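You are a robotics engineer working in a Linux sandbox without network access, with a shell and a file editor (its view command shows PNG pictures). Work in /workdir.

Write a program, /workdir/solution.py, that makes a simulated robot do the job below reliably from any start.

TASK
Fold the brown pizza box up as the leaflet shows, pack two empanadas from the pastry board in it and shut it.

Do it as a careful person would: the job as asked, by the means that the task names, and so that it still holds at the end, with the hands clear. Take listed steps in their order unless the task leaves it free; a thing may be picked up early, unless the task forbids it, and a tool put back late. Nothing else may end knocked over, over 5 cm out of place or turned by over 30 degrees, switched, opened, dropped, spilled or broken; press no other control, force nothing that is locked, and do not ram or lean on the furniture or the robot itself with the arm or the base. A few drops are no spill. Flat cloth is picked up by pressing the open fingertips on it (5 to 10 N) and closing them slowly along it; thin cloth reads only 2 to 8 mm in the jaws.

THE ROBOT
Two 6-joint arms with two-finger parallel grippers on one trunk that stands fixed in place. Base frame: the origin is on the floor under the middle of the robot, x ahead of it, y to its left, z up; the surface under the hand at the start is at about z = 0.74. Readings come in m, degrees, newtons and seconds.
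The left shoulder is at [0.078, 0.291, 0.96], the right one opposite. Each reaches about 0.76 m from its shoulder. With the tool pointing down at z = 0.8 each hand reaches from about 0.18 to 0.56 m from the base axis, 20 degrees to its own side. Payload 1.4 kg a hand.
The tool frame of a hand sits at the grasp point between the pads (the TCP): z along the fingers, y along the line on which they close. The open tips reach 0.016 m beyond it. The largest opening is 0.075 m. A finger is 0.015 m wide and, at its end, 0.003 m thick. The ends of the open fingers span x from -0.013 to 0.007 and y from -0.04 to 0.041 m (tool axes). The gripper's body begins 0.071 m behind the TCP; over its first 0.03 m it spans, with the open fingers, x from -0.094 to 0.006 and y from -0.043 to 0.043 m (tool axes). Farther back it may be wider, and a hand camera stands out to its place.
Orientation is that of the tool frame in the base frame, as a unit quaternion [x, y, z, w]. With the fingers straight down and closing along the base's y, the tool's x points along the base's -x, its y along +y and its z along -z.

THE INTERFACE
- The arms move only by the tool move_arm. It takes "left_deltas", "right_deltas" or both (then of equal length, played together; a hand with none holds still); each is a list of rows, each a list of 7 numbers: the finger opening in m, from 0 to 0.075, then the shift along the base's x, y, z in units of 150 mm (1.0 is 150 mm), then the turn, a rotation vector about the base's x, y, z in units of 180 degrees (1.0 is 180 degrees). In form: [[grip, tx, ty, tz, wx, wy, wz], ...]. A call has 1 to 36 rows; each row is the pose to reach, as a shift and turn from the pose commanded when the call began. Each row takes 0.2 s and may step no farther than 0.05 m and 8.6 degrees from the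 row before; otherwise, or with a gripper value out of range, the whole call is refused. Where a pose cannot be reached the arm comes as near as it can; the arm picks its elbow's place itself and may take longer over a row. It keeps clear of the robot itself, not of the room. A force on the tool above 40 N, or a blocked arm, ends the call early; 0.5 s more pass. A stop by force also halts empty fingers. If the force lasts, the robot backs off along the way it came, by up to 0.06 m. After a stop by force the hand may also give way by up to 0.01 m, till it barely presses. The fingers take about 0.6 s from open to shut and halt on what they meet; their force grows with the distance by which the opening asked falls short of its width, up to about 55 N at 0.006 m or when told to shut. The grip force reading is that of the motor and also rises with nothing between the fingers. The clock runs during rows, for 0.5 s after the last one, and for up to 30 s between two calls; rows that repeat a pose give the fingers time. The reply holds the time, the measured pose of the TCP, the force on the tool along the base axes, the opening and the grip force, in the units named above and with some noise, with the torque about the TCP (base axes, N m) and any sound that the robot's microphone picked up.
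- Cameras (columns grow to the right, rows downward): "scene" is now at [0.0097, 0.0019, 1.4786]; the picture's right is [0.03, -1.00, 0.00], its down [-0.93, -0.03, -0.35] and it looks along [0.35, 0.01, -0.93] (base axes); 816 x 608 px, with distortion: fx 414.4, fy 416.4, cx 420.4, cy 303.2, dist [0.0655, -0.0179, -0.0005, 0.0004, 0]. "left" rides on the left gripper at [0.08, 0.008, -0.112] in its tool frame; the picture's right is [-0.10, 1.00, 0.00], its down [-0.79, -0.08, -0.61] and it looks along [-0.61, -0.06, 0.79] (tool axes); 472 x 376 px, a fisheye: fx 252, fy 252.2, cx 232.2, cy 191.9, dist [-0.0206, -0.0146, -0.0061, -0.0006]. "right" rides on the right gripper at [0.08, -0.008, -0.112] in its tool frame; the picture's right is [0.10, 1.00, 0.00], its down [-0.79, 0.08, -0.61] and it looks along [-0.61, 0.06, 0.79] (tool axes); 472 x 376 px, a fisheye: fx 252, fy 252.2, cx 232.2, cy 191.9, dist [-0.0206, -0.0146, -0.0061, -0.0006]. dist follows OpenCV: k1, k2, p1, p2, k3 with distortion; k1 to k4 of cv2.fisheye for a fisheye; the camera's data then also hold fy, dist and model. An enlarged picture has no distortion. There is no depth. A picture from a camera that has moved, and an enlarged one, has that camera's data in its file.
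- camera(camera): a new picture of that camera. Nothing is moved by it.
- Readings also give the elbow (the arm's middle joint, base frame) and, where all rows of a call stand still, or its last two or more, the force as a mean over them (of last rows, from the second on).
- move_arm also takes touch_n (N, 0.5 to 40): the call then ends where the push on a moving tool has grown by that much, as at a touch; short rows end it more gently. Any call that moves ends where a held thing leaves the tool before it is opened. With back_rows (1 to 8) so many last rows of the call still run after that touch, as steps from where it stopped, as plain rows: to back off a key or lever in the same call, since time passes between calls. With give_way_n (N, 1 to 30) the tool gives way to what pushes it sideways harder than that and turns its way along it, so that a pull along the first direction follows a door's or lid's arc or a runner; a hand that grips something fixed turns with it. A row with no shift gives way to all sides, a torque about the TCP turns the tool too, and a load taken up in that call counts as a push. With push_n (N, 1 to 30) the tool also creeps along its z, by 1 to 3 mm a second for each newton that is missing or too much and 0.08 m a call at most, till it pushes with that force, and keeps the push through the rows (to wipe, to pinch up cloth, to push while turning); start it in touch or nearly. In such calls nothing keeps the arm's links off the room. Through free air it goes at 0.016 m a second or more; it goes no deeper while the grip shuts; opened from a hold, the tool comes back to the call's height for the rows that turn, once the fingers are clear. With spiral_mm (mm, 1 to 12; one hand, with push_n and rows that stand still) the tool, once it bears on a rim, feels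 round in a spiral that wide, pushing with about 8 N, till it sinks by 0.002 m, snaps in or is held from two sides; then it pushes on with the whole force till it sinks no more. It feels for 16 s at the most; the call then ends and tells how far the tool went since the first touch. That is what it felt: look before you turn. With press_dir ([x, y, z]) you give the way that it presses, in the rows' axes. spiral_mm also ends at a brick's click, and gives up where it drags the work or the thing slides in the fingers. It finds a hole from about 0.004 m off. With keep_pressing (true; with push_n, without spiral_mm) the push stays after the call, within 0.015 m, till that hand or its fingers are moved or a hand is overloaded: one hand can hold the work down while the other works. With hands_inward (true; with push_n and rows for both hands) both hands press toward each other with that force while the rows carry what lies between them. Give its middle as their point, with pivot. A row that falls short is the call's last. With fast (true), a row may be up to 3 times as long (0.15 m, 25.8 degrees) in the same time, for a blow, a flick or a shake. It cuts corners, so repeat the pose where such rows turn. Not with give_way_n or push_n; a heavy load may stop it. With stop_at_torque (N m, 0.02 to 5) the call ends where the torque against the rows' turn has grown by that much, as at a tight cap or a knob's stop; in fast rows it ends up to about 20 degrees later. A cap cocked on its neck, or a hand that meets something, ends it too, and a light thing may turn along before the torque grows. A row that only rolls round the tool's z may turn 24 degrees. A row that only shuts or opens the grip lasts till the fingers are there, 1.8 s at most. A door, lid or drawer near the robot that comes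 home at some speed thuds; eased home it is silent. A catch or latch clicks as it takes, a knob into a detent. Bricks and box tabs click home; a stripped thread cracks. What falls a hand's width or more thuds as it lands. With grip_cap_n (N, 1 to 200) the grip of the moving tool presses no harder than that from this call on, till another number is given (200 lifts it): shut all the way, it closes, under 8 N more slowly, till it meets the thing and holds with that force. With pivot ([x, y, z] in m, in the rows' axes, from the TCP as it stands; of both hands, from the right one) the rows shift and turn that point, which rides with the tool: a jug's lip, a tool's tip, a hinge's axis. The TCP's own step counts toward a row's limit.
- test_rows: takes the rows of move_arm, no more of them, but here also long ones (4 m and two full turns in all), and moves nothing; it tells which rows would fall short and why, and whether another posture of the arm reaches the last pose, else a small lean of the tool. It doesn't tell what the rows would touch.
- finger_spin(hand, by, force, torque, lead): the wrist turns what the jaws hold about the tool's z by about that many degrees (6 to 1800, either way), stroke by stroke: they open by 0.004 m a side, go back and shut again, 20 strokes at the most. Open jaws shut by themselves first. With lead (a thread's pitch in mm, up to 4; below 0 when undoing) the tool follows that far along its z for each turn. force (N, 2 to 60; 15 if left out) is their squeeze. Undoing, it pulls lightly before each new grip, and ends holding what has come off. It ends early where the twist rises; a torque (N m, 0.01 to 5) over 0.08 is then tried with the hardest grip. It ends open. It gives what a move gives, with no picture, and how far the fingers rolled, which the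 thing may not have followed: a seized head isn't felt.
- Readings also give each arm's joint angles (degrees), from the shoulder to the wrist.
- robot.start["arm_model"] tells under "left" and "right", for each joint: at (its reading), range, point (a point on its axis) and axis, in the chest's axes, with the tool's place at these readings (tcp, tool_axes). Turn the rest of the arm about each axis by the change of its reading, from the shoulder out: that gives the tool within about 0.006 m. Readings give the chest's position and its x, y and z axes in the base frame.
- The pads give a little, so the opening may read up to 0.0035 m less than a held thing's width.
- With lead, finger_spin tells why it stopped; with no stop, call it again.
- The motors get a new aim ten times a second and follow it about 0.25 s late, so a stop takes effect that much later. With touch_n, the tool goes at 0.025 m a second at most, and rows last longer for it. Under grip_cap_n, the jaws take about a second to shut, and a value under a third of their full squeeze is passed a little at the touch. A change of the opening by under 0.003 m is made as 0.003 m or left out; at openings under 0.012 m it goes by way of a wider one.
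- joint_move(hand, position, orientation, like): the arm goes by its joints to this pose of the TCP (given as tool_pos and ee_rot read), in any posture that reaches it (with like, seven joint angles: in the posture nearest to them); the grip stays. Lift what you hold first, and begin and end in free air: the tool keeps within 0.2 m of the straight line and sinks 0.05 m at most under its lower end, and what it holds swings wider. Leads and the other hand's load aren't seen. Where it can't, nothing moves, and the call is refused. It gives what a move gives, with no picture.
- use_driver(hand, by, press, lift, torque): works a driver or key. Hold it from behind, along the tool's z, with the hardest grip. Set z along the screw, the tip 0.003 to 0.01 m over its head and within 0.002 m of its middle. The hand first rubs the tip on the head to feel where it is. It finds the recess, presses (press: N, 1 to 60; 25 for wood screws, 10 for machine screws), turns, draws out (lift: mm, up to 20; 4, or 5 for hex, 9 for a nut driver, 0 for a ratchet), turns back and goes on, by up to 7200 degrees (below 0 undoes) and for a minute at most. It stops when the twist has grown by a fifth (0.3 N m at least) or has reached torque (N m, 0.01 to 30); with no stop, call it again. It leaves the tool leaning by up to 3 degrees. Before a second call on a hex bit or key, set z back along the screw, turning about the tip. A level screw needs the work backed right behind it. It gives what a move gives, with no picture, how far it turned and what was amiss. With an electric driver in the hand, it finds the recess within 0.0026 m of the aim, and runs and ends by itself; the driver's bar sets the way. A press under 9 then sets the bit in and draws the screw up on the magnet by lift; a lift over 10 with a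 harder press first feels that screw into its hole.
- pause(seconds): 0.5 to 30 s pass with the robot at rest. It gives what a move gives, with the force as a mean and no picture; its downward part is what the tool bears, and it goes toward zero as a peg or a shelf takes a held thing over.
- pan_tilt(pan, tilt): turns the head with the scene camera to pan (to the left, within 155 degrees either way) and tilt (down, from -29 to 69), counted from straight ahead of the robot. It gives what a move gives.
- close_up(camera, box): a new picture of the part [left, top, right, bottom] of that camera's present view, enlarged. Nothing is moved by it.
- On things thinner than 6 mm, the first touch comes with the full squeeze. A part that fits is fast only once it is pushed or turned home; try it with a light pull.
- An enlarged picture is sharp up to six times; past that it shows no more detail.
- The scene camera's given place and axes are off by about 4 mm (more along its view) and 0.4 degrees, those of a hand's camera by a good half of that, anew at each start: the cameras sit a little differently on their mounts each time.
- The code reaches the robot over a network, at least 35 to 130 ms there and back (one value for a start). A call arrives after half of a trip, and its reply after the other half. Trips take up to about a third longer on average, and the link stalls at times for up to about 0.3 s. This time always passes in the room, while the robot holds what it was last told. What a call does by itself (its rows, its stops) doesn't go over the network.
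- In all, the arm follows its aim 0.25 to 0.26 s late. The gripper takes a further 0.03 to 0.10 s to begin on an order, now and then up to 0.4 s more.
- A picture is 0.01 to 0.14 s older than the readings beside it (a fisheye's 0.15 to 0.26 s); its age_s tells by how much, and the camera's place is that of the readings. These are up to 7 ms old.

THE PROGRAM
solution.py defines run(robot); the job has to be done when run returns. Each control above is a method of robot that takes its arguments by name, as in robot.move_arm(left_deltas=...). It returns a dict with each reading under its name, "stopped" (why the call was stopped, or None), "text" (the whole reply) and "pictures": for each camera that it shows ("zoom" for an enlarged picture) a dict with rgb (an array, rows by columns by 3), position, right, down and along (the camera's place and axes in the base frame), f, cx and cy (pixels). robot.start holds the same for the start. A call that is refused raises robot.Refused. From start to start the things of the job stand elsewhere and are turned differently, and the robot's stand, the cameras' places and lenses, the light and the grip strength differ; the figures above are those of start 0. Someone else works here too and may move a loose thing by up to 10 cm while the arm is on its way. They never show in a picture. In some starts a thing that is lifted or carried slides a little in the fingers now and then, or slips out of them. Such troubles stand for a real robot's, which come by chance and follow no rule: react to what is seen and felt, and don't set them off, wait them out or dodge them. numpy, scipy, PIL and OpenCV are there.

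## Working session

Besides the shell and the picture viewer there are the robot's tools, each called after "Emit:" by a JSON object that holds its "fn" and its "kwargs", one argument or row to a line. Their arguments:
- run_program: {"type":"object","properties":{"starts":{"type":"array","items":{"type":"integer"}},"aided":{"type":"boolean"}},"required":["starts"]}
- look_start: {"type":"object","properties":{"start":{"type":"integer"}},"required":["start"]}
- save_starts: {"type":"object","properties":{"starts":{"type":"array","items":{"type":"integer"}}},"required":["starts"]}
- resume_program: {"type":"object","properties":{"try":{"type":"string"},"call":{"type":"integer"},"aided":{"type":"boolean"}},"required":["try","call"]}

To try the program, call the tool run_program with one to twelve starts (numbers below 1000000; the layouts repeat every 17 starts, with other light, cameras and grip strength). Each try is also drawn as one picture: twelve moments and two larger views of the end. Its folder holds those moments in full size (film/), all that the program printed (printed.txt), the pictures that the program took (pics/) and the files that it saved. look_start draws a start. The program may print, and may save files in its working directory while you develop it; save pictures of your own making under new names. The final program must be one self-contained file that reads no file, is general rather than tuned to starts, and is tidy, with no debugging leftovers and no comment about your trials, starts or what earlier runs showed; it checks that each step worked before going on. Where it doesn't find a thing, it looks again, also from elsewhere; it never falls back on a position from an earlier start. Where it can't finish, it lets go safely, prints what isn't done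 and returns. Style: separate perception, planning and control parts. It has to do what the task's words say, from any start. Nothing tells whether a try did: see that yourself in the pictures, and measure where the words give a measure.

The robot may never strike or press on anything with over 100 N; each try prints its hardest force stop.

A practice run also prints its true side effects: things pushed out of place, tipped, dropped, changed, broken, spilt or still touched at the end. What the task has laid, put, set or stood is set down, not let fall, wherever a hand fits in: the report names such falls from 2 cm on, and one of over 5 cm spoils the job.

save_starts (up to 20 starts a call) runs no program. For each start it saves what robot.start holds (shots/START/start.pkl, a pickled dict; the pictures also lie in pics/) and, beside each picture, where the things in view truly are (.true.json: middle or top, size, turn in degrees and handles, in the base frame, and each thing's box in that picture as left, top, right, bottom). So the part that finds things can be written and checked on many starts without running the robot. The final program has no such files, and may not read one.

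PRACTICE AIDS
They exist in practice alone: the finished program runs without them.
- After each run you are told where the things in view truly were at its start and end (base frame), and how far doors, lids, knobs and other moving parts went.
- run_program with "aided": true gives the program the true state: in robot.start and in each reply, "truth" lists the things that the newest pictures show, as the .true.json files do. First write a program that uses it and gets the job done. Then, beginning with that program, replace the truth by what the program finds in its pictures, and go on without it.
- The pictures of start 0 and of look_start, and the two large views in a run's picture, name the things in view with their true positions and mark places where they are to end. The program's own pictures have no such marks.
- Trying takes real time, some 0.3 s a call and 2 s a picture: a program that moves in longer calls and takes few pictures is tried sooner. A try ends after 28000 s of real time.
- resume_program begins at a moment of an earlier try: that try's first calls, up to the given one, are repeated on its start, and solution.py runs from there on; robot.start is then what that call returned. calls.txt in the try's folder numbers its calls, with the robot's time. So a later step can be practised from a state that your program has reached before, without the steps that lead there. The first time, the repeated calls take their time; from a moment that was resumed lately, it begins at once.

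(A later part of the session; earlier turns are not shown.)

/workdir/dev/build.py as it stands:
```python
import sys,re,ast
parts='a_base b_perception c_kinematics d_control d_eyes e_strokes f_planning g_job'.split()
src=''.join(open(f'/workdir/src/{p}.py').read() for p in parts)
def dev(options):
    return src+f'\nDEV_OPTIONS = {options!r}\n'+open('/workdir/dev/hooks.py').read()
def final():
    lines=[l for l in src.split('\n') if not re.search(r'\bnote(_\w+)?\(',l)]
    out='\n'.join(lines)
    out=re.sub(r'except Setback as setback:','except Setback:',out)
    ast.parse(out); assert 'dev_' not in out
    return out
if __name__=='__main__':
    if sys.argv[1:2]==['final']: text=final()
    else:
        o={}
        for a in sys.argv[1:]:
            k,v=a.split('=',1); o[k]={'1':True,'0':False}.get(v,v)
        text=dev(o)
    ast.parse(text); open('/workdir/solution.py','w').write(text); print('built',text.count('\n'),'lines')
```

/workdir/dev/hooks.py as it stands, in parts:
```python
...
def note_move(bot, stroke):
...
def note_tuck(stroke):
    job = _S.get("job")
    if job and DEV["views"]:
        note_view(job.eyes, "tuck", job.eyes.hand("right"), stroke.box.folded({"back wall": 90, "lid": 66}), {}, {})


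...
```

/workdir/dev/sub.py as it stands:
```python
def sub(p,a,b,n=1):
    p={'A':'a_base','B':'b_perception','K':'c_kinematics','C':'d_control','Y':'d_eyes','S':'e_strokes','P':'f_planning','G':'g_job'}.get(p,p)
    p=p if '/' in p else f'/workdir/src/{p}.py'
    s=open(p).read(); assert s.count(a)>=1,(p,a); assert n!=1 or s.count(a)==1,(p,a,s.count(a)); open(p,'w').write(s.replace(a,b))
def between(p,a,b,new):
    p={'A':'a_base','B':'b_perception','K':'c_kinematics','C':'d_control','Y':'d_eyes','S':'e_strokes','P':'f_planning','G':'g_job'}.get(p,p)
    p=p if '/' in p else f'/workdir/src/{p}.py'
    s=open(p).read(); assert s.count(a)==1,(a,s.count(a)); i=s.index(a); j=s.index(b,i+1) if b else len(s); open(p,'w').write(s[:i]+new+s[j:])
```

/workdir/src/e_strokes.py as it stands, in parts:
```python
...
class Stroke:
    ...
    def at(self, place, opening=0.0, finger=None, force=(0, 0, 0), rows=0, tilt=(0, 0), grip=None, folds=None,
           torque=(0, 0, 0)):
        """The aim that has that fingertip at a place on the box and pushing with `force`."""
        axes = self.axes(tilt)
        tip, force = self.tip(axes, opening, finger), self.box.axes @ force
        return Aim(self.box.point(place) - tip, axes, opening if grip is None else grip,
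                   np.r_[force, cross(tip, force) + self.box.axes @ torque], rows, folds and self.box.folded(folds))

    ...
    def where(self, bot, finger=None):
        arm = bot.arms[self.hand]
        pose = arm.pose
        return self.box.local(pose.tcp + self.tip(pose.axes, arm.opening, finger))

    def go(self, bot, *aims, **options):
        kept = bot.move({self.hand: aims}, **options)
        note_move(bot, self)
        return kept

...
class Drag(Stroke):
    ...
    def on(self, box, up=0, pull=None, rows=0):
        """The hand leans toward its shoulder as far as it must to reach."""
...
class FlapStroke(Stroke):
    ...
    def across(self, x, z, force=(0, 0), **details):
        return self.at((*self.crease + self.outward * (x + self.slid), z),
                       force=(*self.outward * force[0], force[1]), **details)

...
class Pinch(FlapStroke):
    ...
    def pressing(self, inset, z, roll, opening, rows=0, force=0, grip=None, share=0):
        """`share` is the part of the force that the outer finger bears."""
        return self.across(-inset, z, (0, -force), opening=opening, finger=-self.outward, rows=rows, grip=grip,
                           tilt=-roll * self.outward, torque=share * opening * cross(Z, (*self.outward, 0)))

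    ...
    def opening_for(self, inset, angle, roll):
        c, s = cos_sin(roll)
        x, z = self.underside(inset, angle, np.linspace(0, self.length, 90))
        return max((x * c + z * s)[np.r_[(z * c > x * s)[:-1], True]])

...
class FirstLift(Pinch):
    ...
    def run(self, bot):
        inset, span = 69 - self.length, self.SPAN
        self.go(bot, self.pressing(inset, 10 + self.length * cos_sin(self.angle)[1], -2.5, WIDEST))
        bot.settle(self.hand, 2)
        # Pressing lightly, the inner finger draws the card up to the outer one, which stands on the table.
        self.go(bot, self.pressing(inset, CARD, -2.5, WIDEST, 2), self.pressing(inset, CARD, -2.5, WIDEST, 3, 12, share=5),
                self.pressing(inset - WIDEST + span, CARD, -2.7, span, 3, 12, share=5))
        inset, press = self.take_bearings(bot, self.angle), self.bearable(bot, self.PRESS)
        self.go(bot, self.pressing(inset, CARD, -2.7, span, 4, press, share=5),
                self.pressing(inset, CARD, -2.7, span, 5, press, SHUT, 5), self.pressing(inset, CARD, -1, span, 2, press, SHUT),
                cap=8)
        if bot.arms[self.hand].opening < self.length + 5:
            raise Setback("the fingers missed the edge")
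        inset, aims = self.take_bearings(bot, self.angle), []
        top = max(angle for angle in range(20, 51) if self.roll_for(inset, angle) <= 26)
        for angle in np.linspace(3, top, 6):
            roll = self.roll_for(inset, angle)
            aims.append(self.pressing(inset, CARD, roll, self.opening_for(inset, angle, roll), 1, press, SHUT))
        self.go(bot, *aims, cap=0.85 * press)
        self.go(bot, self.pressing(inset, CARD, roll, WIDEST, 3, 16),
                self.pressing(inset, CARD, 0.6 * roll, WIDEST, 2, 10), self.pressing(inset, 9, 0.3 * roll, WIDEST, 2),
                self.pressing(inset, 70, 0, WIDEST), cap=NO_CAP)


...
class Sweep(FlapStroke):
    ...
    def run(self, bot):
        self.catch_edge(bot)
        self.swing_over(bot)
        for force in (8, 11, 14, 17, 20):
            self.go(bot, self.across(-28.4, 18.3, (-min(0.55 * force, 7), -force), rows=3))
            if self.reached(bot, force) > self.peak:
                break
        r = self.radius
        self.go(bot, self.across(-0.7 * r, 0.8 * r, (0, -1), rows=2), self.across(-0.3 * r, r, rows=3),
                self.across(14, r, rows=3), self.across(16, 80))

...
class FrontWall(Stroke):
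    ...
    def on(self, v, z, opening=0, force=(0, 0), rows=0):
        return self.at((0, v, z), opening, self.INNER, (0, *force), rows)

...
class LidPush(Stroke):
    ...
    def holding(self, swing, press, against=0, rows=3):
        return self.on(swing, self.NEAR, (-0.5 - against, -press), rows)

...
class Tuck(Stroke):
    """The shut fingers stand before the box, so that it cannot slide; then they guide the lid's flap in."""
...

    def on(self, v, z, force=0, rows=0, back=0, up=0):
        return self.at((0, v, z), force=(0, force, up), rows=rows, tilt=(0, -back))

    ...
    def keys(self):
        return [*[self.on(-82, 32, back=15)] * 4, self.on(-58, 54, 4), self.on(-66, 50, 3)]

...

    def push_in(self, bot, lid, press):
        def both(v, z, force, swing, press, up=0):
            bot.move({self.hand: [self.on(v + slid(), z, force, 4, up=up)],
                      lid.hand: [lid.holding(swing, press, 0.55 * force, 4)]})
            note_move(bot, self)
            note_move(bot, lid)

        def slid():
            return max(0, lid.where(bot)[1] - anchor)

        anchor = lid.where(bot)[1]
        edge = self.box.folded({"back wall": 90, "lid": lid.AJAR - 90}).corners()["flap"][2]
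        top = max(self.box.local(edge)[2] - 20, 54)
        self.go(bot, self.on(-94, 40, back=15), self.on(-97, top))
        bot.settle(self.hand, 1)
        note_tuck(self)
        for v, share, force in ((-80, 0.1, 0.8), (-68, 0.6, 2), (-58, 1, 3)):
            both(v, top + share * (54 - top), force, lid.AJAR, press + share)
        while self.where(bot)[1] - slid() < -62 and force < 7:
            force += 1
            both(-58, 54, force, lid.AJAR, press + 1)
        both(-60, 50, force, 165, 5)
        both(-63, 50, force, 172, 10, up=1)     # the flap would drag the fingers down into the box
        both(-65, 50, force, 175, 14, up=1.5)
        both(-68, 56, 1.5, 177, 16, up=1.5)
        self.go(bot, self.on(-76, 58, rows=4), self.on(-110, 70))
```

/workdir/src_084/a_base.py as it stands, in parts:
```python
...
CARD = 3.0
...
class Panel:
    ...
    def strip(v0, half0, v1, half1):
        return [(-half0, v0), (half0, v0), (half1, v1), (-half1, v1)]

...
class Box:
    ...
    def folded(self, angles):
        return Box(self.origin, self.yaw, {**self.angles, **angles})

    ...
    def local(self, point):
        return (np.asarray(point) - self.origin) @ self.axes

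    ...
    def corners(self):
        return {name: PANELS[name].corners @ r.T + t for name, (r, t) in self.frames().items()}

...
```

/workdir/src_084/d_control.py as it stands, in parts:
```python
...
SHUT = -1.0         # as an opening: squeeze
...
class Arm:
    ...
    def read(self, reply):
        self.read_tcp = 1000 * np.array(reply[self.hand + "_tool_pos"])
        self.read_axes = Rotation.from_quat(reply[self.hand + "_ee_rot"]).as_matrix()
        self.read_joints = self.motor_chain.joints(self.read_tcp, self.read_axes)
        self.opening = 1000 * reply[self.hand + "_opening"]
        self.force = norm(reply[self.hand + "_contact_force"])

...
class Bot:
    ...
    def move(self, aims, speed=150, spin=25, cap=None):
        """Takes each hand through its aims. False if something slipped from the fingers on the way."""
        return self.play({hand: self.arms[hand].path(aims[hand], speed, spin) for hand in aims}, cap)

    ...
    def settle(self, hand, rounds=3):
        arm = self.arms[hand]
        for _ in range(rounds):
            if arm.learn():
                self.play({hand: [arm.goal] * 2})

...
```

```bash
cd /workdir && cat > dev/tk.py <<'EOF'
import glob,re,sys
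for f in sorted(glob.glob(f'/workdir/runs/{sys.argv[1]}/log.txt')):
    out=[];cur=None
    for l in open(f):
        if 'strokes (LidPush' in l: cur=[l.split()[0]+' '+re.sub(r'[ .]+',' ',l.split('Tuck(right,')[1].strip()[:-2])]; out.append(cur)
        elif 'strokes' in l: cur=None
        elif cur is not None and '  Tuck ' in l:
            t,g,F=[list(map(float,x.split())) for x in re.findall(r'\[([^\]]*)\]',l)[:3]]
            fl=re.findall(r'FL=(\d+)',l); L=re.findall(r' L=(\d+)',l)
            cur.append(f"({t[1]:.0f},{t[2]:.0f})F{F[1]:.0f}"+(f"f{fl[0]}" if fl else '')+(f"L{L[0]}" if L else ''))
    for c in out: print(f[-10:-8],c[0],' '.join(c[3:]))
EOF
python3 dev/tk.py '08[45]*'
```

```text
52 807 180, [ 0 -15 ] (-90,61)F1f48L71 (-80,50)F2f75 (-70,46)F3f93 (-64,45)F4f104L70 (-62,45)F5f107 (-62,45)F6 (-62,45)F7 (-63,41)F7f106L72 (-63,40)F7f105L84 (-65,37)F7f102L86 (-65,37)F1 (-108,76)F0f84L96
53 800 180, [ 0 -15 ] (-90,64)F1f51 (-79,53)F2f77 (-65,47)F3f103 (-62,48)F4f108 (-62,48)F5 (-62,48)F6 (-62,48)F7 (-63,44)F7f107L69 (-64,42)F7f105L83 (-65,41)F7f104L85 (-68,41)F2f98L90 (-92,55)F0f101L91
53 858 180, [ 0 -15 ] 
54 895 180, [ 0 -15 ] (-91,65)F1f53 (-79,54)F2f82 (-64,48)F3f109 (-64,48)F4 (-63,49)F5 (-64,49)F6 (-63,49)F7 (-63,47)F7L69 (-66,43)F7f106L73 (-68,40)F7f104L84 (-59,72)F1f86L94 (-102,76)F0
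55 859 180, [ 0 -15 ] (-94,62)F1f44L69 (-85,52)F2f66L71 (-75,46)F3f86 (-70,45)F4f99L68 (-65,45)F5f105L69 (-65,44)F6 (-65,44)F7 (-66,40)F7f104L72 (-67,37)F7f102L81 (-67,37)F7L86 (-68,37)F1f102L86
57 1001 180, [ 0 -15 ] (-90,62)F1f47L67 (-81,52)F2f69L70 (-70,45)F3f91 (-66,43)F4f98L69 (-62,44)F5f106L67 (-62,44)F6L68 (-61,44)F7 (-61,38)F7f106L73 (-63,36)F7f104L74 (-66,34)F7f102L81 (-66,34)F2L83 (-94,42)F0f101L89
57 1063 180, [ 0 -15 ] 
58 857 180, [ 0 -15 ] (-90,61)F1f52L71 (-81,50)F2f75L72 (-66,44)F3f102 (-64,44)F4f106L71 (-64,44)F5 (-64,44)F6 (-64,44)F7 (-65,37)F7f104L75 (-66,37)F7L78 (-68,36)F7f102L85 (-70,36)F1f101L86 (-106,77)F0f84L96
59 907 180, [ 0 -15 ] (-90,65)F1f44L68 (-83,55)F2f63L70 (-70,46)F3f90 (-66,44)F4f96 (-62,46)F5f107L66 (-61,47)F6 (-60,47)F7f108 (-60,42)F7f107L70 (-60,43)F7 (-64,40)F7f104L84 (-66,40)F1f100L88 (-101,78)F0f84L95
60 944 180, [ 0 -15 ] (-86,60)F1f62 (-74,54)F2f88 (-62,51)F3f109 (-58,52)F4f114 (-61,45)F4f111L63 (-63,44)F4f108L66 (-69,44)F4f105L83 (-60,71)F2f88L92 (-105,74)F0
56 979 180, [ 0 -15 ] (-89,64)F1f49L61 (-80,54)F2f73L62 (-64,47)F3f104 (-58,49)F4f112 (-63,40)F4f108L66 (-66,41)F4f106L68 (-70,40)F4f102L85 (-71,40)F1f99L88 (-90,51)F0f103L90
```

```bash
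cd /workdir && for r in 084_start57 085_start56 084_start53; do awk '/STEP shut/{f=1} f' runs/$r/log.txt | awk '/goal \[   0 -110   70\]/{g=1} g' | cut -c1-175 | grep -v STEP | head -12; echo; done; sed -n 1,60p src/a_base.py | grep -n "HALF_U\|WALL\b\|CARD\|LID" ; grep -n "^CARD\|^HALF\|^WALL\|^LID\|^SIDE_V" src/a_base.py; grep -n '"flap"\|"inner wall"\|wall top' src/a_base.py
```

```text
1050 1395s    Tuck r tip [ -7.4 -94.5  41.8] goal [   0 -110   70] F [0 0 0] R20 o0 BW=86 FW=90 FL=101 L=89 |431,60,-6 tilt1.0
1052 1398s    LidPush l tip [ 0.9  2.7 51.3] goal [ 0 21 48] F [  0  -2 -16] R18 o0 FL=101 L=90 |432,57,-5 tilt2.0
1054 1401s    LidPush l tip [ -0.2  22.6 107.3] goal [  0  23 107] F [0 0 0] R4 o0 FL=90 L=87 |432,55,-5
1061 1411s lost ((0.9815234022930684), (1.0)) [ -6.8 -34.    1.3]
1063 1411s LOOK [433.3  59.   -4.7] BW:85/86 L:88/? err[1.3 4.  0.3]
1063 1411s strokes (LidPush(left, 180, [ 0. 32.]), Tuck(right, 180, [  0. -15.]))
1066 1418s GLANCE RIGHT [431.3  57.2  -4.9]  err[-0.7  2.2  0.1]
1068 1420s    Tuck r tip [ -2.4 -83.2  31.7] goal [  0 -82  32] F [0 0 0] R9 o0  |432,55,-5
1071 1424s GLANCE LEFT [433.7  57.5  -4.8]  err[1.7 2.5 0.2]
1073 1426s    LidPush l tip [ 0.7 31.2 70.2] goal [ 0 31 70] F [0 0 0] R3 o0  |432,55,-5
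1075 1429s    LidPush l tip [-2.4 26.3 44.7] goal [ 0 24 48] F [  0  -2 -16] R20 o0 BW=91 FL=88 L=92 NBE=94 NS=90 |432,55,-5
1077 1432s    LidPush l tip [  0.7  28.4 103.6] goal [  0  27 107] F [0 0 0] R4 o0 BW=88 FL=84 L=95 NBE=90 |432,55,-5

1022 1352s    Tuck r tip [ -3.2 -90.4  50.7] goal [   0 -110   70] F [0 0 0] R20 o0 FL=103 L=90 |433,56,-8 tilt4.0
1024 1355s    LidPush l tip [-0.2 11.  43.4] goal [ 0 22 48] F [  0  -2 -16] R16 o0 BW=87 FS=90 FL=84 IW=98 L=95 WT=81 |435,61,-7
1026 1358s    LidPush l tip [ -0.3  19.4 110.1] goal [  0  23 107] F [0 0 0] R4 o0  |435,61,-7
1031 1366s LOOK [439.2  71.2  -6.4] BW:87/87 L:95/? err[ 4.2 10.2  0.6]
1031 1366s END TRUE BW=87 FBE=89 FFE=90 FS=90 FW=90 FL=84 W=89 IW=98 L=95 NBE=89 NFE=90 NS=90 NW=90 WT=81 |435,61,-7

847 1049s    Tuck r tip [ -2.5 -92.3  54.7] goal [   0 -110   70] F [0 0 0] R21 o0 FL=101 L=91 NW=89 |393,26,-3 tilt6.0
849 1052s    LidPush l tip [ 3.4  5.  54.4] goal [ 0 21 48] F [  0  -2 -16] R19 o0 FW=91 |394,24,-3 tilt6.0
851 1054s    LidPush l tip [  0.3  23.2 105.6] goal [  0  23 107] F [0 0 0] R4 o0 FL=89 L=88 |393,27,-3
856 1062s lost ((0.9647274928064047), (1.0)) [ -3.1 -28.    1. ]
858 1062s LOOK [390.5  34.   -3.1] BW:88/87 L:88/? err[-2.5  7.  -0.1]
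858 1062s strokes (LidPush(left, 180, [ 0. 32.]), Tuck(right, 180, [  0. -15.]))
861 1067s GLANCE RIGHT [391.2  36.   -3.3]  err[-1.8  9.  -0.3]
863 1069s    Tuck r tip [  1.9 -82.2  34.1] goal [  0 -82  32] F [0 0 0] R7 o0  |394,27,-3
866 1073s GLANCE LEFT [391.4  34.   -2.9]  err[-2.6  7.   0.1]
868 1075s    LidPush l tip [ 0.5 28.8 68.6] goal [ 0 29 70] F [0 0 0] R4 o0  |394,27,-3
870 1078s    LidPush l tip [-3.  28.5 45. ] goal [ 0 23 48] F [  0  -2 -16] R21 o0 BW=91 FL=88 L=92 |393,27,-2
872 1081s    LidPush l tip [  1.7  27.2 105.3] goal [  0  24 107] F [0 0 0] R5 o0 BW=87 FL=84 L=95 |393,27,-2

76:CARD = 3.0
77:HALF_U, HALF_V = 81.5, 76.5     # the floor, to its creases
78:SIDE_V = 73.5                   # the sides end here, and the ears begin
79:WALL = 43.1                     # a wall, from crease to crease
80:WALL_TOP = 6.6
81:LID_U, LID_LENGTH = 77.3, 142.9
108:        "wall top": Panel("front wall", strip(-119.7, 79, -126.3, 78.6)),
109:        "inner wall": Panel("wall top", strip(-126.3, 78.6, -168.6, 75.9)),
112:        "flap": Panel("lid", strip(262.5, 72.3, 296.3, 60.4)),
```

```bash
cd /workdir && cat > /tmp/e2.py <<'EOF'
exec(open('/workdir/dev/sub.py').read())
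sub('S','''        both(-68, 56, 1.5, 177, 16, up=1.5)
        self.go(bot, self.on(-76, 58, rows=4), self.on(-110, 70))''','''        for up in (2, 5, 8, 11, 14):
            if self.where(bot)[2] < 50:
                both(-66, 54, 4, 177, 16, up)
        self.go(bot, self.on(-76, 72, rows=4), self.on(-110, 75))''')
sub('S','self.on(-58, 54, 4), self.on(-66, 50, 3)]','self.on(-58, 54, 4), self.on(-66, 54, 4, up=8)]')
sub('S','''                self.across(14, r, rows=3), self.across(16, 80))''','''                self.across(14, r, rows=3))''')
sub('S','''            aims.append(self.pressing(inset, CARD, roll, self.opening_for(inset, angle, roll), 1, press, SHUT))''',
'''            aims.append(self.pressing(inset, CARD, roll, self.opening_for(inset, angle, roll), 1, press - roll / 9, SHUT))''')
EOF
python3 /tmp/e2.py && python3 dev/build.py truth=0 resume=/workdir/runs/084_start57/ck_1001.pkl
```

```text
built 2862 lines
```

Emit:
{"fn": "resume_program", "kwargs": {
  "try": "084_start57",
  "call": 1001,
  "aided": true
}}

```text
start 57: the program ran to its end; ended at 1417 s after 68 calls; force stops 0; side effects: none; picture: runs/086_start57/film.png
truly, at the start (base frame, m): brown pizza box middle [0.473, 0.114, 0.741], turned -34.0 degrees; empanada middle [0.475, -0.25, 0.769], turned 164.0 degrees; brown pizza box inside top [0.474, 0.116, 0.743], turned -34.0 degrees; empanada middle [0.49, -0.158, 0.769], turned 176.0 degrees; ring nut middle [0.41, -0.49, 0.75], turned 180.0 degrees; new sieve middle [0.51, -0.46, 0.786], turned -90.0 degrees; brown pizza box left lid wing middle [0.504, 0.327, 0.741], turned to 0.0 degrees (shut 90.0, open 0.0); brown pizza box left back ear middle [0.442, 0.253, 0.741], turned to 0.0 degrees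 (shut 90.0, open 0.0); rusty sieve middle [0.62, -0.38, 0.786], turned -90.0 degrees; scrap tray middle [0.51, -0.8, 0.755], turned -90.0 degrees; brown pizza box lid flap middle [0.629, 0.346, 0.741], turned to 0.0 degrees (shut 90.0, open 0.0); brown pizza box lid middle [0.579, 0.273, 0.741], turned to 0.0 degrees (shut 90.0, open 0.0); brown pizza box left side middle [0.387, 0.172, 0.741], turned to 0.0 degrees (shut 90.0, open 0.0); pastry board middle [0.483, -0.204, 0.747], turned 171.0 degrees; brown pizza box back wall middle [0.527, 0.196, 0.741], turned to -0.0 degrees (shut 90.0, open 0.0)
truly, at the end (base frame, m): brown pizza box middle [0.433, 0.054, 0.741], turned -4.0 degrees; empanada middle [0.462, 0.049, 0.758], turned -92.0 degrees; brown pizza box inside top [0.433, 0.056, 0.743], turned -4.0 degrees; empanada middle [0.399, 0.056, 0.758], turned -91.0 degrees; ring nut middle [0.41, -0.49, 0.75], turned 180.0 degrees; new sieve middle [0.51, -0.46, 0.786], turned -90.0 degrees; brown pizza box left back ear middle [0.382, 0.132, 0.763], turned to 89.3 degrees (shut 90.0, open 0.0); pastry board middle [0.483, -0.204, 0.747], turned 171.0 degrees; rusty sieve middle [0.62, -0.38, 0.786], turned -90.0 degrees; brown pizza box back wall middle [0.439, 0.132, 0.763], turned to 86.8 degrees (shut 90.0, open 0.0); brown pizza box left lid wing middle [0.357, 0.064, 0.772], turned to 89.8 degrees (shut 90.0, open 0.0)
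truly, parts that move: brown pizza box left lid wing turns from 90 (shut) to 0 (open) degrees: 0 at the start, 0 to 172 on the way, 89.8 at the end; brown pizza box left back ear turns from 90 (shut) to 0 (open) degrees: 0 at the start, -43.4 to 171.1 on the way, 89.3 at the end; brown pizza box lid flap turns from 90 (shut) to 0 (open) degrees: 0 at the start, 0 to 107.1 on the way, 88.4 at the end; brown pizza box lid turns from 90 (shut) to 0 (open) degrees: 0 at the start, -2 to 91.6 on the way, 90.3 at the end; brown pizza box left side turns from 90 (shut) to 0 (open) degrees: 0 at the start, 0 to 151.2 on the way, 89.1 at the end; brown pizza box back wall turns from 90 (shut) to 0 (open) degrees: -0 at the start, -0.7 to 90.6 on the way, 86.8 at the end; brown pizza box left front ear turns from 90 (shut) to 0 (open) degrees: -0 at the start, -43.4 to 172 on the way, 89.5 at the end; brown pizza box right back ear turns from 90 (shut) to 0 (open) degrees: 0 at the start, -44.2 to 170 on the way, 89.3 at the end
```

```bash
cd /workdir && tail -n 26 runs/086_start57/log.txt | cut -c1-175; echo; grep "LidPush l" runs/084_start{52,54,58,59,60}/log.txt | grep "\-2 -16" | cut -c10-185
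```

```text
1038 1386s    Tuck r tip [  1.5 -60.5  43.7] goal [  0 -55  54] F [0 6 0] R20 o0  |438,85,-6
1038 1386s    LidPush l tip [ 0.8 29.1 68.7] goal [ 0 27 70] F [ 0 -4 -3] R10 o0  |438,85,-6
1040 1387s    Tuck r tip [  1.5 -60.1  44.2] goal [  0 -55  54] F [0 7 0] R12 o0  |438,85,-6
1040 1387s    LidPush l tip [ 0.8 29.5 68.9] goal [ 0 27 70] F [ 0 -4 -3] R10 o0  |438,85,-6
1042 1389s    Tuck r tip [  1.4 -61.1  37.5] goal [  0 -57  50] F [0 7 0] R5 o0 BW=84 FL=105 L=74 |438,85,-6
1042 1389s    LidPush l tip [ 0.7 29.4 65.8] goal [ 0 24 62] F [ 0 -4 -5] R13 o0  |438,85,-6
1044 1390s    Tuck r tip [  1.8 -63.8  33.9] goal [  0 -60  50] F [0 7 1] R11 o0 FW=91 FL=102 L=77 |438,85,-6
1044 1390s    LidPush l tip [ 1.4 27.7 62.9] goal [ 0 22 55] F [  0  -4 -10] R18 o0  |438,85,-6
1046 1392s    Tuck r tip [  1.  -65.2  33.1] goal [  0 -63  50] F [0 7 2] R13 o0 BW=86 L=80 |438,85,-6
1046 1392s    LidPush l tip [ 1.7 26.1 59.6] goal [ 0 22 52] F [  0  -4 -14] R22 o0  |438,85,-6
1048 1393s    Tuck r tip [  0.2 -65.4  33.4] goal [  0 -66  54] F [0 4 2] R11 o0 L=81 |438,85,-6
1048 1393s    LidPush l tip [ 2.  25.8 58.7] goal [ 0 22 50] F [  0  -3 -16] R23 o0  |438,85,-6
1050 1395s    Tuck r tip [ -0.  -65.6  33.6] goal [  0 -66  54] F [0 4 5] R10 o0 L=82 |438,84,-6
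1050 1395s    LidPush l tip [ 1.9 25.6 58.1] goal [ 0 22 50] F [  0  -3 -16] R25 o0  |438,84,-6
1052 1396s    Tuck r tip [ -3.2 -69.5  41.9] goal [  0 -66  54] F [0 4 8] R13 o0 BW=87 FW=90 FL=95 L=92 |438,85,-6
1052 1396s    LidPush l tip [ 2.7 25.3 48. ] goal [ 0 22 50] F [  0  -3 -16] R19 o0  |438,85,-6
1054 1398s    Tuck r tip [ -3.3 -69.5  41.9] goal [  0 -66  54] F [ 0  4 11] R18 o0  |438,85,-6
1054 1398s    LidPush l tip [ 2.7 25.3 48.1] goal [ 0 22 50] F [  0  -3 -16] R22 o0  |438,85,-6
1056 1400s    Tuck r tip [ -3.3 -68.5  46.7] goal [  0 -66  54] F [ 0  4 14] R16 o0  |438,85,-6 tilt2.0
1056 1400s    LidPush l tip [ 2.7 26.7 49.8] goal [ 0 22 50] F [  0  -3 -16] R22 o0  |438,85,-6 tilt2.0
1058 1402s    Tuck r tip [ -7.7 -98.6  45.8] goal [   0 -110   75] F [0 0 0] R20 o0 FL=93 |432,57,-6 tilt1.0
1060 1405s    LidPush l tip [ 1.6  1.3 49. ] goal [ 0 21 48] F [  0  -2 -16] R18 o0  |432,57,-6 tilt1.0
1062 1408s    LidPush l tip [  0.1  22.  108. ] goal [  0  23 107] F [0 0 0] R4 o0 FL=88 L=90 |433,54,-4
1067 1416s lost ((0.9870153310400476), (1.0)) [ -5.3 -35.5   1.7]
1069 1416s LOOK [434.6  58.6  -4.5] BW:87/87 L:95/? err[ 1.6  4.6 -0.5]
1069 1416s END TRUE BW=87 FBE=89 FFE=90 FS=89 FW=90 FL=88 W=89 IW=89 L=90 NBE=89 NFE=90 NS=89 NW=90 WT=90 |433,54,-4

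start52/log.txt:858 1079s    LidPush l tip [ 0.5 13.9 43.8] goal [ 0 21 48] F [  0  -2 -16] R16 o0  |382,68,3
start54/log.txt:946 1248s    LidPush l tip [ 1.7 22.9 44.5] goal [ 0 21 48] F [  0  -2 -16] R19 o0 BW=90 FL=87 L=93 |386,86,5
start58/log.txt:908 1129s    LidPush l tip [ 0.2 11.1 44. ] goal [ 0 21 48] F [  0  -2 -16] R17 o0  |393,71,-7
start59/log.txt:958 1298s    LidPush l tip [-2.9 12.6 44.3] goal [ 0 21 48] F [  0  -2 -16] R16 o0  |425,72,-15
```

```bash
cd /workdir && cat > /tmp/e3.py <<'EOF'
exec(open('/workdir/dev/sub.py').read())
between('S','''    def push_in(self, bot, lid, press):''',None,'''    def push_in(self, bot, lid, press):
        def both(v, z, force, swing, press, up=0, against=0.55):
            bot.move({self.hand: [self.on(v + slid(), z, force, 4, up=up)],
                      lid.hand: [lid.holding(swing, press, against * force, 4)]})
            note_move(bot, self)
            note_move(bot, lid)

        def slid():
            return max(0, lid.where(bot)[1] - anchor)

        anchor = lid.where(bot)[1]
        edge = self.box.folded({"back wall": 90, "lid": lid.AJAR - 90}).corners()["flap"][2]
        top = max(self.box.local(edge)[2] - 20, 54)
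        self.go(bot, self.on(-94, 40, back=15), self.on(-97, top))
        bot.settle(self.hand, 1)
        note_tuck(self)
        for v, share, force in ((-80, 0.1, 0.8), (-68, 0.6, 2), (-58, 1, 3), (-58, 1, 4), (-58, 1, 5)):
            if force <= 3 or self.where(bot)[1] - slid() < -62:
                both(v, top + share * (54 - top), force, lid.AJAR, press + share)
        for v, force, swing, press, up in ((-61, 3.5, 165, 5, 1), (-64, 3, 172, 9, 1.5), (-65, 3, 175, 12, 1.5)):
            both(v, 50, force, swing, press, up)        # the flap would drag the fingers down into the box
        for up in (1.5, 3.5, 5.5, 7):                   # drawn back a little, the lid lets them go
            if self.where(bot)[2] < 52:
                both(-66, 54, 2, 178, 16, up, against=-1.5)
        self.go(bot, self.on(-76, 72, rows=4), self.on(-110, 75))
''')
sub('S','self.on(-66, 54, 4, up=8)]','self.on(-66, 54, 2, up=7)]')
EOF
python3 /tmp/e3.py && python3 dev/build.py truth=0 resume=/workdir/runs/084_start57/ck_1001.pkl
```

```text
built 2859 lines
```

Emit:
{"fn": "resume_program", "kwargs": {
  "try": "084_start57",
  "call": 1001,
  "aided": true
}}

```text
start 57: the program ran to its end; ended at 1411 s after 60 calls; force stops 0; side effects: none; picture: runs/087_start57/film.png
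truly, at the start (base frame, m): brown pizza box middle [0.473, 0.114, 0.741], turned -34.0 degrees; empanada middle [0.475, -0.25, 0.769], turned 164.0 degrees; brown pizza box inside top [0.474, 0.116, 0.743], turned -34.0 degrees; empanada middle [0.49, -0.158, 0.769], turned 176.0 degrees; ring nut middle [0.41, -0.49, 0.75], turned 180.0 degrees; new sieve middle [0.51, -0.46, 0.786], turned -90.0 degrees; brown pizza box left lid wing middle [0.504, 0.327, 0.741], turned to 0.0 degrees (shut 90.0, open 0.0); brown pizza box left back ear middle [0.442, 0.253, 0.741], turned to 0.0 degrees (shut 90.0, open 0.0); rusty sieve middle [0.62, -0.38, 0.786], turned -90.0 degrees; scrap tray middle [0.51, -0.8, 0.755], turned -90.0 degrees; brown pizza box lid flap middle [0.629, 0.346, 0.741], turned to 0.0 degrees (shut 90.0, open 0.0); brown pizza box lid middle [0.579, 0.273, 0.741], turned to 0.0 degrees (shut 90.0, open 0.0); brown pizza box left side middle [0.387, 0.172, 0.741], turned to 0.0 degrees (shut 90.0, open 0.0); pastry board middle [0.483, -0.204, 0.747], turned 171.0 degrees; brown pizza box back wall middle [0.527, 0.196, 0.741], turned to -0.0 degrees (shut 90.0, open 0.0)
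truly, at the end (base frame, m): brown pizza box middle [0.434, 0.065, 0.741], turned -5.0 degrees; empanada middle [0.463, 0.06, 0.758], turned -92.0 degrees; brown pizza box inside top [0.434, 0.066, 0.743], turned -5.0 degrees; empanada middle [0.399, 0.068, 0.758], turned -92.0 degrees; ring nut middle [0.41, -0.49, 0.75], turned 180.0 degrees; new sieve middle [0.51, -0.46, 0.786], turned -90.0 degrees; brown pizza box left back ear middle [0.383, 0.143, 0.763], turned to 89.3 degrees (shut 90.0, open 0.0); pastry board middle [0.483, -0.204, 0.747], turned 171.0 degrees; brown pizza box back wall middle [0.44, 0.142, 0.763], turned to 87.2 degrees (shut 90.0, open 0.0); rusty sieve middle [0.62, -0.38, 0.786], turned -90.0 degrees; brown pizza box left lid wing middle [0.358, 0.076, 0.765], turned to 89.7 degrees (shut 90.0, open 0.0); brown pizza box left side middle [0.353, 0.071, 0.763], turned to 89.7 degrees (shut 90.0, open 0.0); brown pizza box right back ear middle [0.497, 0.133, 0.763], turned to 89.3 degrees (shut 90.0, open 0.0)
truly, parts that move: brown pizza box left lid wing turns from 90 (shut) to 0 (open) degrees: 0 at the start, 0 to 89.8 on the way, 89.7 at the end; brown pizza box left back ear turns from 90 (shut) to 0 (open) degrees: 0 at the start, 0 to 89.8 on the way, 89.3 at the end; brown pizza box lid flap turns from 90 (shut) to 0 (open) degrees: 0 at the start, 0 to 108.4 on the way, 84.1 at the end; brown pizza box lid turns from 90 (shut) to 0 (open) degrees: 0 at the start, -0.2 to 95.4 on the way, 95.4 at the end; brown pizza box left side turns from 90 (shut) to 0 (open) degrees: 0 at the start, 0 to 89.7 on the way, 89.7 at the end; brown pizza box back wall turns from 90 (shut) to 0 (open) degrees: -0 at the start, -0 to 90.6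 on the way, 87.2 at the end; brown pizza box right lid wing turns from 90 (shut) to 0 (open) degrees: 91.7 at the start, 90.2 to 91.7 on the way, 90.2 at the end; brown pizza box right back ear turns from 90 (shut) to 0 (open) degrees: 87.5 at the start, 87.5 to 90.1 on the way, 89.3 at the end
```

```bash
cd /workdir && python3 dev/tk.py '087*'; tail -n 12 runs/087_start57/log.txt | cut -c1-175
```

```text
57 1001 180, [ 0 -15 ] (-88,64)F1f52L66 (-78,54)F2f73L69 (-68,48)F3f93 (-62,47)F4f105L68 (-61,47)F5f108L67 (-64,41)F4f105L70 (-67,38)F3f101L86 (-67,38)F3f100L87 (-67,38)F2 (-68,38)F2 (-68,38)F2 (-68,38)F2 (-84,47)F0f104L90
1044 1390s    LidPush l tip [ 2.1 22.8 52.4] goal [ 0 22 50] F [  0   2 -16] R21 o0  |438,84,-6
1046 1392s    Tuck r tip [ -3.1 -67.6  37.6] goal [  0 -66  54] F [0 2 4] R6 o0 FW=91 |438,84,-6
1046 1392s    LidPush l tip [ 2.2 22.9 52.3] goal [ 0 22 50] F [  0   2 -16] R22 o0  |438,84,-6
1048 1393s    Tuck r tip [ -2.6 -67.8  37.8] goal [  0 -66  54] F [0 2 6] R8 o0  |438,84,-6
1048 1393s    LidPush l tip [ 2.2 22.9 52.3] goal [ 0 22 50] F [  0   2 -16] R21 o0  |438,84,-6
1050 1394s    Tuck r tip [ -3.  -67.7  37.7] goal [  0 -66  54] F [0 2 7] R8 o0  |438,84,-6
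1050 1394s    LidPush l tip [ 2.1 22.9 52.3] goal [ 0 22 50] F [  0   2 -16] R21 o0  |438,84,-6
1052 1397s    Tuck r tip [ -5.8 -83.9  46.9] goal [   0 -110   75] F [0 0 0] R22 o0 FW=90 FL=104 L=90 |434,68,-6 tilt3.0
1054 1400s    LidPush l tip [ 0.2  7.5 44.3] goal [ 0 22 48] F [  0  -2 -16] R18 o0 FS=90 FL=84 L=95 |434,65,-5
1056 1403s    LidPush l tip [  0.1  20.5 107.9] goal [  0  23 107] F [0 0 0] R4 o0  |434,65,-5
1061 1410s LOOK [435.5  69.3  -4.6] BW:87/87 L:95/? err[1.5 4.3 0.4]
1061 1410s END TRUE BW=87 FBE=89 FFE=90 FS=90 FW=90 FL=84 W=89 IW=90 L=95 NBE=89 NFE=90 NS=90 NW=90 WT=90 |434,65,-5
```

```bash
cd /workdir && cat > /tmp/e3.py <<'EOF'
exec(open('/workdir/dev/sub.py').read())
between('S','''        for v, force, swing, press, up in ((-61, 3.5''',None,'''        # Rising a little, the arm has its friction on its side against the flap, which would drag it into the box.
        for v, z, swing, press in ((-62, 49, 160, 3), (-62, 51, 165, 5), (-62, 53, 170, 8), (-62, 55, 173, 11)):
            both(v, z, 3.3, swing, press, np.clip(0.8 * (45 - self.where(bot)[2]), 0, 5))
        for up in (1.5, 4, 7, 10):
            if self.where(bot)[2] < 52:
                both(-64, 57, 2 + up / 2, 173, 12, up)
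        self.go(bot, self.on(-76, 72, rows=4), self.on(-110, 75))
''')
EOF
python3 /tmp/e3.py && python3 dev/build.py truth=0 resume=/workdir/runs/084_start57/ck_1001.pkl
```

```text
built 2860 lines
```

Emit:
{"fn": "resume_program", "kwargs": {
  "try": "084_start57",
  "call": 1001,
  "aided": true
}}

```text
start 57: the program ran to its end; ended at 1407 s after 54 calls; force stops 0; side effects: none; picture: runs/088_start57/film.png
truly, at the start (base frame, m): brown pizza box middle [0.473, 0.114, 0.741], turned -34.0 degrees; empanada middle [0.475, -0.25, 0.769], turned 164.0 degrees; brown pizza box inside top [0.474, 0.116, 0.743], turned -34.0 degrees; empanada middle [0.49, -0.158, 0.769], turned 176.0 degrees; ring nut middle [0.41, -0.49, 0.75], turned 180.0 degrees; new sieve middle [0.51, -0.46, 0.786], turned -90.0 degrees; brown pizza box left lid wing middle [0.504, 0.327, 0.741], turned to 0.0 degrees (shut 90.0, open 0.0); brown pizza box left back ear middle [0.442, 0.253, 0.741], turned to 0.0 degrees (shut 90.0, open 0.0); rusty sieve middle [0.62, -0.38, 0.786], turned -90.0 degrees; scrap tray middle [0.51, -0.8, 0.755], turned -90.0 degrees; brown pizza box lid flap middle [0.629, 0.346, 0.741], turned to 0.0 degrees (shut 90.0, open 0.0); brown pizza box lid middle [0.579, 0.273, 0.741], turned to 0.0 degrees (shut 90.0, open 0.0); brown pizza box left side middle [0.387, 0.172, 0.741], turned to 0.0 degrees (shut 90.0, open 0.0); pastry board middle [0.483, -0.204, 0.747], turned 171.0 degrees; brown pizza box back wall middle [0.527, 0.196, 0.741], turned to -0.0 degrees (shut 90.0, open 0.0)
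truly, at the end (base frame, m): brown pizza box middle [0.438, 0.085, 0.741], turned -6.0 degrees; empanada middle [0.468, 0.082, 0.758], turned -92.0 degrees; brown pizza box inside top [0.438, 0.086, 0.743], turned -6.0 degrees; empanada middle [0.404, 0.09, 0.758], turned -92.0 degrees; ring nut middle [0.41, -0.49, 0.75], turned 180.0 degrees; new sieve middle [0.51, -0.46, 0.786], turned -90.0 degrees; brown pizza box left back ear middle [0.389, 0.164, 0.763], turned to 89.3 degrees (shut 90.0, open 0.0); brown pizza box back wall middle [0.446, 0.162, 0.763], turned to 87.4 degrees (shut 90.0, open 0.0); pastry board middle [0.483, -0.204, 0.747], turned 171.0 degrees; rusty sieve middle [0.62, -0.38, 0.786], turned -90.0 degrees; brown pizza box left lid wing middle [0.362, 0.098, 0.765], turned to 89.8 degrees (shut 90.0, open 0.0); brown pizza box left side middle [0.357, 0.093, 0.763], turned to 89.6 degrees (shut 90.0, open 0.0); brown pizza box right back ear middle [0.503, 0.151, 0.763], turned to 89.3 degrees (shut 90.0, open 0.0); brown pizza box lid middle [0.439, 0.092, 0.781], turned to 95.2 degrees (shut 90.0, open 0.0)
truly, parts that move: brown pizza box left lid wing turns from 90 (shut) to 0 (open) degrees: 0 at the start, 0 to 89.8 on the way, 89.8 at the end; brown pizza box left back ear turns from 90 (shut) to 0 (open) degrees: 0 at the start, 0 to 90.4 on the way, 89.3 at the end; brown pizza box lid flap turns from 90 (shut) to 0 (open) degrees: 0 at the start, 0 to 107.7 on the way, 84.2 at the end; brown pizza box lid turns from 90 (shut) to 0 (open) degrees: 0 at the start, -0.2 to 95.2 on the way, 95.2 at the end; brown pizza box left side turns from 90 (shut) to 0 (open) degrees: 0 at the start, 0 to 89.6 on the way, 89.6 at the end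; brown pizza box back wall turns from 90 (shut) to 0 (open) degrees: -0 at the start, -0 to 90.6 on the way, 87.4 at the end; brown pizza box right lid wing turns from 90 (shut) to 0 (open) degrees: 91.7 at the start, 91.1 to 91.7 on the way, 91.1 at the end; brown pizza box right back ear turns from 90 (shut) to 0 (open) degrees: 87.5 at the start, 87.5 to 90.1 on the way, 89.3 at the end
```

```bash
cd /workdir && python3 dev/tk.py '088*'; tail -n 18 runs/088_start57/log.txt | cut -c12-175
```

```text
57 1001 180, [ 0 -15 ] (-88,64)F1f52 (-80,54)F2f72L68 (-68,47)F3f94 (-66,46)F4f98 (-62,46)F5f108L66 (-63,40)F3f106L69 (-65,41)F3L68 (-67,44)F3L76 (-56,55)F3f87L93 (-108,69)F0
   LidPush l tip [ 0.1 27.5 69.8] goal [ 0 27 70] F [ 0 -2 -3] R8 o0  |438,84,-6
   Tuck r tip [  0.9 -65.9  45.9] goal [  0 -56  54] F [0 4 0] R13 o0 FL=98 |438,84,-6
   LidPush l tip [ 0.2 27.8 69.9] goal [ 0 27 70] F [ 0 -3 -3] R9 o0  |438,84,-6
   Tuck r tip [  1.4 -61.5  45.8] goal [  0 -56  54] F [0 5 0] R13 o0 BW=88 FL=108 L=66 |438,84,-6
   LidPush l tip [ 0.5 27.  70.4] goal [ 0 27 70] F [ 0 -3 -3] R8 o0  |438,84,-6
   Tuck r tip [  1.2 -62.9  40.3] goal [  0 -60  49] F [0 3 0] R10 o0 FL=106 L=69 |438,84,-6
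   LidPush l tip [ 0.4 26.3 67.5] goal [ 0 26 66] F [ 0 -2 -3] R7 o0  |438,84,-6
   Tuck r tip [ -0.1 -64.8  41.3] goal [  0 -61  51] F [0 3 4] R11 o0 BW=90 L=68 |438,84,-6
   LidPush l tip [ 0.3 24.6 67. ] goal [ 0 24 62] F [ 0 -2 -5] R13 o0  |438,84,-6
   Tuck r tip [ -4.6 -66.9  44.1] goal [  0 -62  53] F [0 3 3] R10 o0 BW=89 L=76 |438,84,-6
   LidPush l tip [ 0.8 22.8 60.4] goal [ 0 23 57] F [ 0 -2 -8] R14 o0  |438,84,-6
   Tuck r tip [ -2.  -56.5  55. ] goal [  0 -62  55] F [0 3 1] R5 o0 FBE=90 FW=91 FL=87 L=93 NBE=90 |438,85,-6
   LidPush l tip [ 1.3 20.7 44.1] goal [ 0 22 54] F [  0  -2 -11] R11 o0  |438,85,-6
   Tuck r tip [  -5.8 -108.2   69.3] goal [   0 -110   75] F [0 0 0] R11 o0 BW=90 NBE=90 |438,85,-6
   LidPush l tip [ 2.1 20.  43.9] goal [ 0 22 48] F [  0  -2 -16] R21 o0 FL=88 L=92 |438,85,-6
   LidPush l tip [  2.3  23.8 107.5] goal [  0  23 107] F [0 0 0] R3 o0 BW=87 FBE=89 FL=84 L=95 |438,85,-6
LOOK [439.6  89.8  -6.1] BW:88/87 L:95/95 err[ 1.6  4.8 -0.1]
END TRUE BW=87 FBE=89 FFE=90 FS=90 FW=91 FL=84 W=89 IW=90 L=95 NBE=89 NFE=90 NS=90 NW=90 WT=90 |438,85,-6
```

```bash
cd /workdir && cat > /tmp/e3.py <<'EOF'
exec(open('/workdir/dev/sub.py').read())
between('S','''        # Rising a little, the arm has''',None,'''        # The flap drags the fingers down. They are kept just inside the wall till its edge has passed, then drawn out.
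        z = 54
        for height, force, swing, press in ((43, 3.3, 160, 3), (46, 3.3, 165, 5), (46, 3.3, 170, 8), (46, 3.3, 173, 11),
                                            (47, 3.3, 175, 13), (50, 4, 175, 13), (50, 5.5, 175, 13), (50, 7, 175, 13)):
            z = min(z + np.clip(height - self.where(bot)[2], -9, 6), 80)
            both(-62, z, force, swing, press)
            if swing >= 170 and self.where(bot)[2] > 50:
                break
        self.go(bot, self.on(-76, 72, rows=4), self.on(-110, 75))
''')
sub('S','''        def both(v, z, force, swing, press, up=0, against=0.55):
            bot.move({self.hand: [self.on(v + slid(), z, force, 4, up=up)],
                      lid.hand: [lid.holding(swing, press, against * force, 4)]})''','''        def both(v, z, force, swing, press):
            bot.move({self.hand: [self.on(v + slid(), z, force, 4)], lid.hand: [lid.holding(swing, press, 0.55 * force, 4)]})''')
sub('S','''    def on(self, v, z, force=0, rows=0, back=0, up=0):
        return self.at((0, v, z), force=(0, force, up), rows=rows, tilt=(0, -back))''','''    def on(self, v, z, force=0, rows=0, back=0):
        return self.at((0, v, z), force=(0, force, 0), rows=rows, tilt=(0, -back))''')
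sub('S','self.on(-66, 54, 2, up=7)]','self.on(-62, 64, 3.3)]')
EOF
python3 /tmp/e3.py && python3 dev/build.py truth=0 resume=/workdir/runs/084_start53/ck_800.pkl
```

```text
built 2861 lines
```

Emit:
{"fn": "resume_program", "kwargs": {
  "try": "084_start53",
  "call": 800,
  "aided": true
}}

```text
start 53: the program ran to its end; ended at 1060 s after 54 calls; force stops 0; side effects: none; picture: runs/089_start53/film.png
truly, at the start (base frame, m): brown pizza box middle [0.512, -0.047, 0.741], turned 29.0 degrees; empanada middle [0.444, -0.356, 0.769], turned -159.0 degrees; brown pizza box inside top [0.511, -0.045, 0.743], turned 29.0 degrees; empanada middle [0.401, -0.274, 0.769], turned -147.0 degrees; pastry board middle [0.423, -0.315, 0.747], turned -152.0 degrees; brown pizza box lid flap middle [0.375, 0.197, 0.741], turned to 0.0 degrees (shut 90.0, open 0.0); new sieve middle [0.46, -0.51, 0.786], turned -90.0 degrees; ring nut middle [0.36, -0.54, 0.75], turned 180.0 degrees; brown pizza box left front ear middle [0.471, -0.185, 0.741], turned to -0.0 degrees (shut 90.0, open 0.0); rusty sieve middle [0.57, -0.43, 0.786], turned -90.0 degrees; brown pizza box lid middle [0.418, 0.12, 0.741], turned to 0.0 degrees (shut 90.0, open 0.0); brown pizza box right lid wing middle [0.498, 0.168, 0.741], turned to 0.0 degrees (shut 90.0, open 0.0); brown pizza box left side middle [0.422, -0.097, 0.741], turned to 0.0 degrees (shut 90.0, open 0.0); brown pizza box left lid wing middle [0.336, 0.077, 0.741], turned to 0.0 degrees (shut 90.0, open 0.0); brown pizza box inner wall middle [0.584, -0.175, 0.741], turned to 0.0 degrees (shut 90.0, open 0.0); brown pizza box wall top middle [0.572, -0.154, 0.741], turned to -0.0 degrees (shut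 90.0, open 0.0)
truly, at the end (base frame, m): brown pizza box middle [0.396, 0.055, 0.741], turned -3.0 degrees; empanada middle [0.423, 0.056, 0.758], turned -95.0 degrees; brown pizza box inside top [0.396, 0.057, 0.743], turned -3.0 degrees; empanada middle [0.361, 0.062, 0.758], turned -94.0 degrees; ring nut middle [0.36, -0.54, 0.75], turned 180.0 degrees; new sieve middle [0.46, -0.51, 0.786], turned -90.0 degrees; pastry board middle [0.423, -0.315, 0.747], turned -152.0 degrees; rusty sieve middle [0.57, -0.43, 0.786], turned -90.0 degrees; brown pizza box left back ear middle [0.342, 0.131, 0.763], turned to 89.3 degrees (shut 90.0, open 0.0); brown pizza box back wall middle [0.4, 0.132, 0.763], turned to 87.3 degrees (shut 90.0, open 0.0); brown pizza box right back ear middle [0.457, 0.126, 0.763], turned to 89.3 degrees (shut 90.0, open 0.0); brown pizza box left lid wing middle [0.319, 0.063, 0.765], turned to 89.5 degrees (shut 90.0, open 0.0); brown pizza box left side middle [0.314, 0.059, 0.763], turned to 89.7 degrees (shut 90.0, open 0.0); brown pizza box lid middle [0.396, 0.062, 0.781], turned to 95.3 degrees (shut 90.0, open 0.0)
truly, parts that move: brown pizza box lid flap turns from 90 (shut) to 0 (open) degrees: 0 at the start, 0 to 108.1 on the way, 84.1 at the end; brown pizza box left front ear turns from 90 (shut) to 0 (open) degrees: -0 at the start, -74.8 to 170.4 on the way, 89.5 at the end; brown pizza box lid turns from 90 (shut) to 0 (open) degrees: 0 at the start, -1.9 to 95.3 on the way, 95.3 at the end; brown pizza box right lid wing turns from 90 (shut) to 0 (open) degrees: 0 at the start, 0 to 172 on the way, 91.7 at the end; brown pizza box left side turns from 90 (shut) to 0 (open) degrees: 0 at the start, 0 to 159.9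 on the way, 89.7 at the end; brown pizza box left lid wing turns from 90 (shut) to 0 (open) degrees: 0 at the start, 0 to 172 on the way, 89.5 at the end; brown pizza box inner wall turns from 90 (shut) to 0 (open) degrees: 0 at the start, 0 to 109.1 on the way, 90.2 at the end; brown pizza box wall top turns from 90 (shut) to 0 (open) degrees: -0 at the start, -0 to 97.9 on the way, 88.9 at the end
```

```bash
cd /workdir && python3 dev/tk.py '089*'; tail -n 3 runs/089_start53/log.txt | cut -c12-175;  python3 dev/build.py truth=0 resume=/workdir/runs/084_start60/ck_944.pkl
```

```text
53 800 180, [ 0 -15 ] (-89,63)F1f53 (-78,53)F2f79 (-65,47)F3f103 (-62,47)F4f108 (-62,47)F5 (-63,44)F3L70 (-64,48)F3L70 (-67,43)F3f101L87 (-51,72)F3f86L94 (-106,80)F0
  LidPush l tip [  0.4  25.2 101.6] goal [  0  23 107] F [0 0 0] R4 o0 BW=87 FL=84 L=95 |396,55,-3
OOK [393.3  62.6  -3.2] BW:89/87 L:94/95 err[-2.7  7.6 -0.2]
ND TRUE BW=87 FBE=89 FFE=90 FS=90 FW=92 FL=84 W=89 IW=90 L=95 NBE=89 NFE=90 NS=90 NW=90 WT=89 |396,55,-3
built 2861 lines
```

```bash
cd /workdir && sed -i 's/((43, 3.3, 160, 3), (46, 3.3, 165, 5), (46, 3.3, 170, 8), (46, 3.3, 173, 11),/((43, 3.3, 160, 3), (44, 3.3, 165, 5), (45, 3.3, 170, 8), (46, 3.3, 173, 11),/' src/e_strokes.py && python3 dev/build.py truth=0 resume=/workdir/runs/084_start60/ck_944.pkl
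```

```text
built 2861 lines
```

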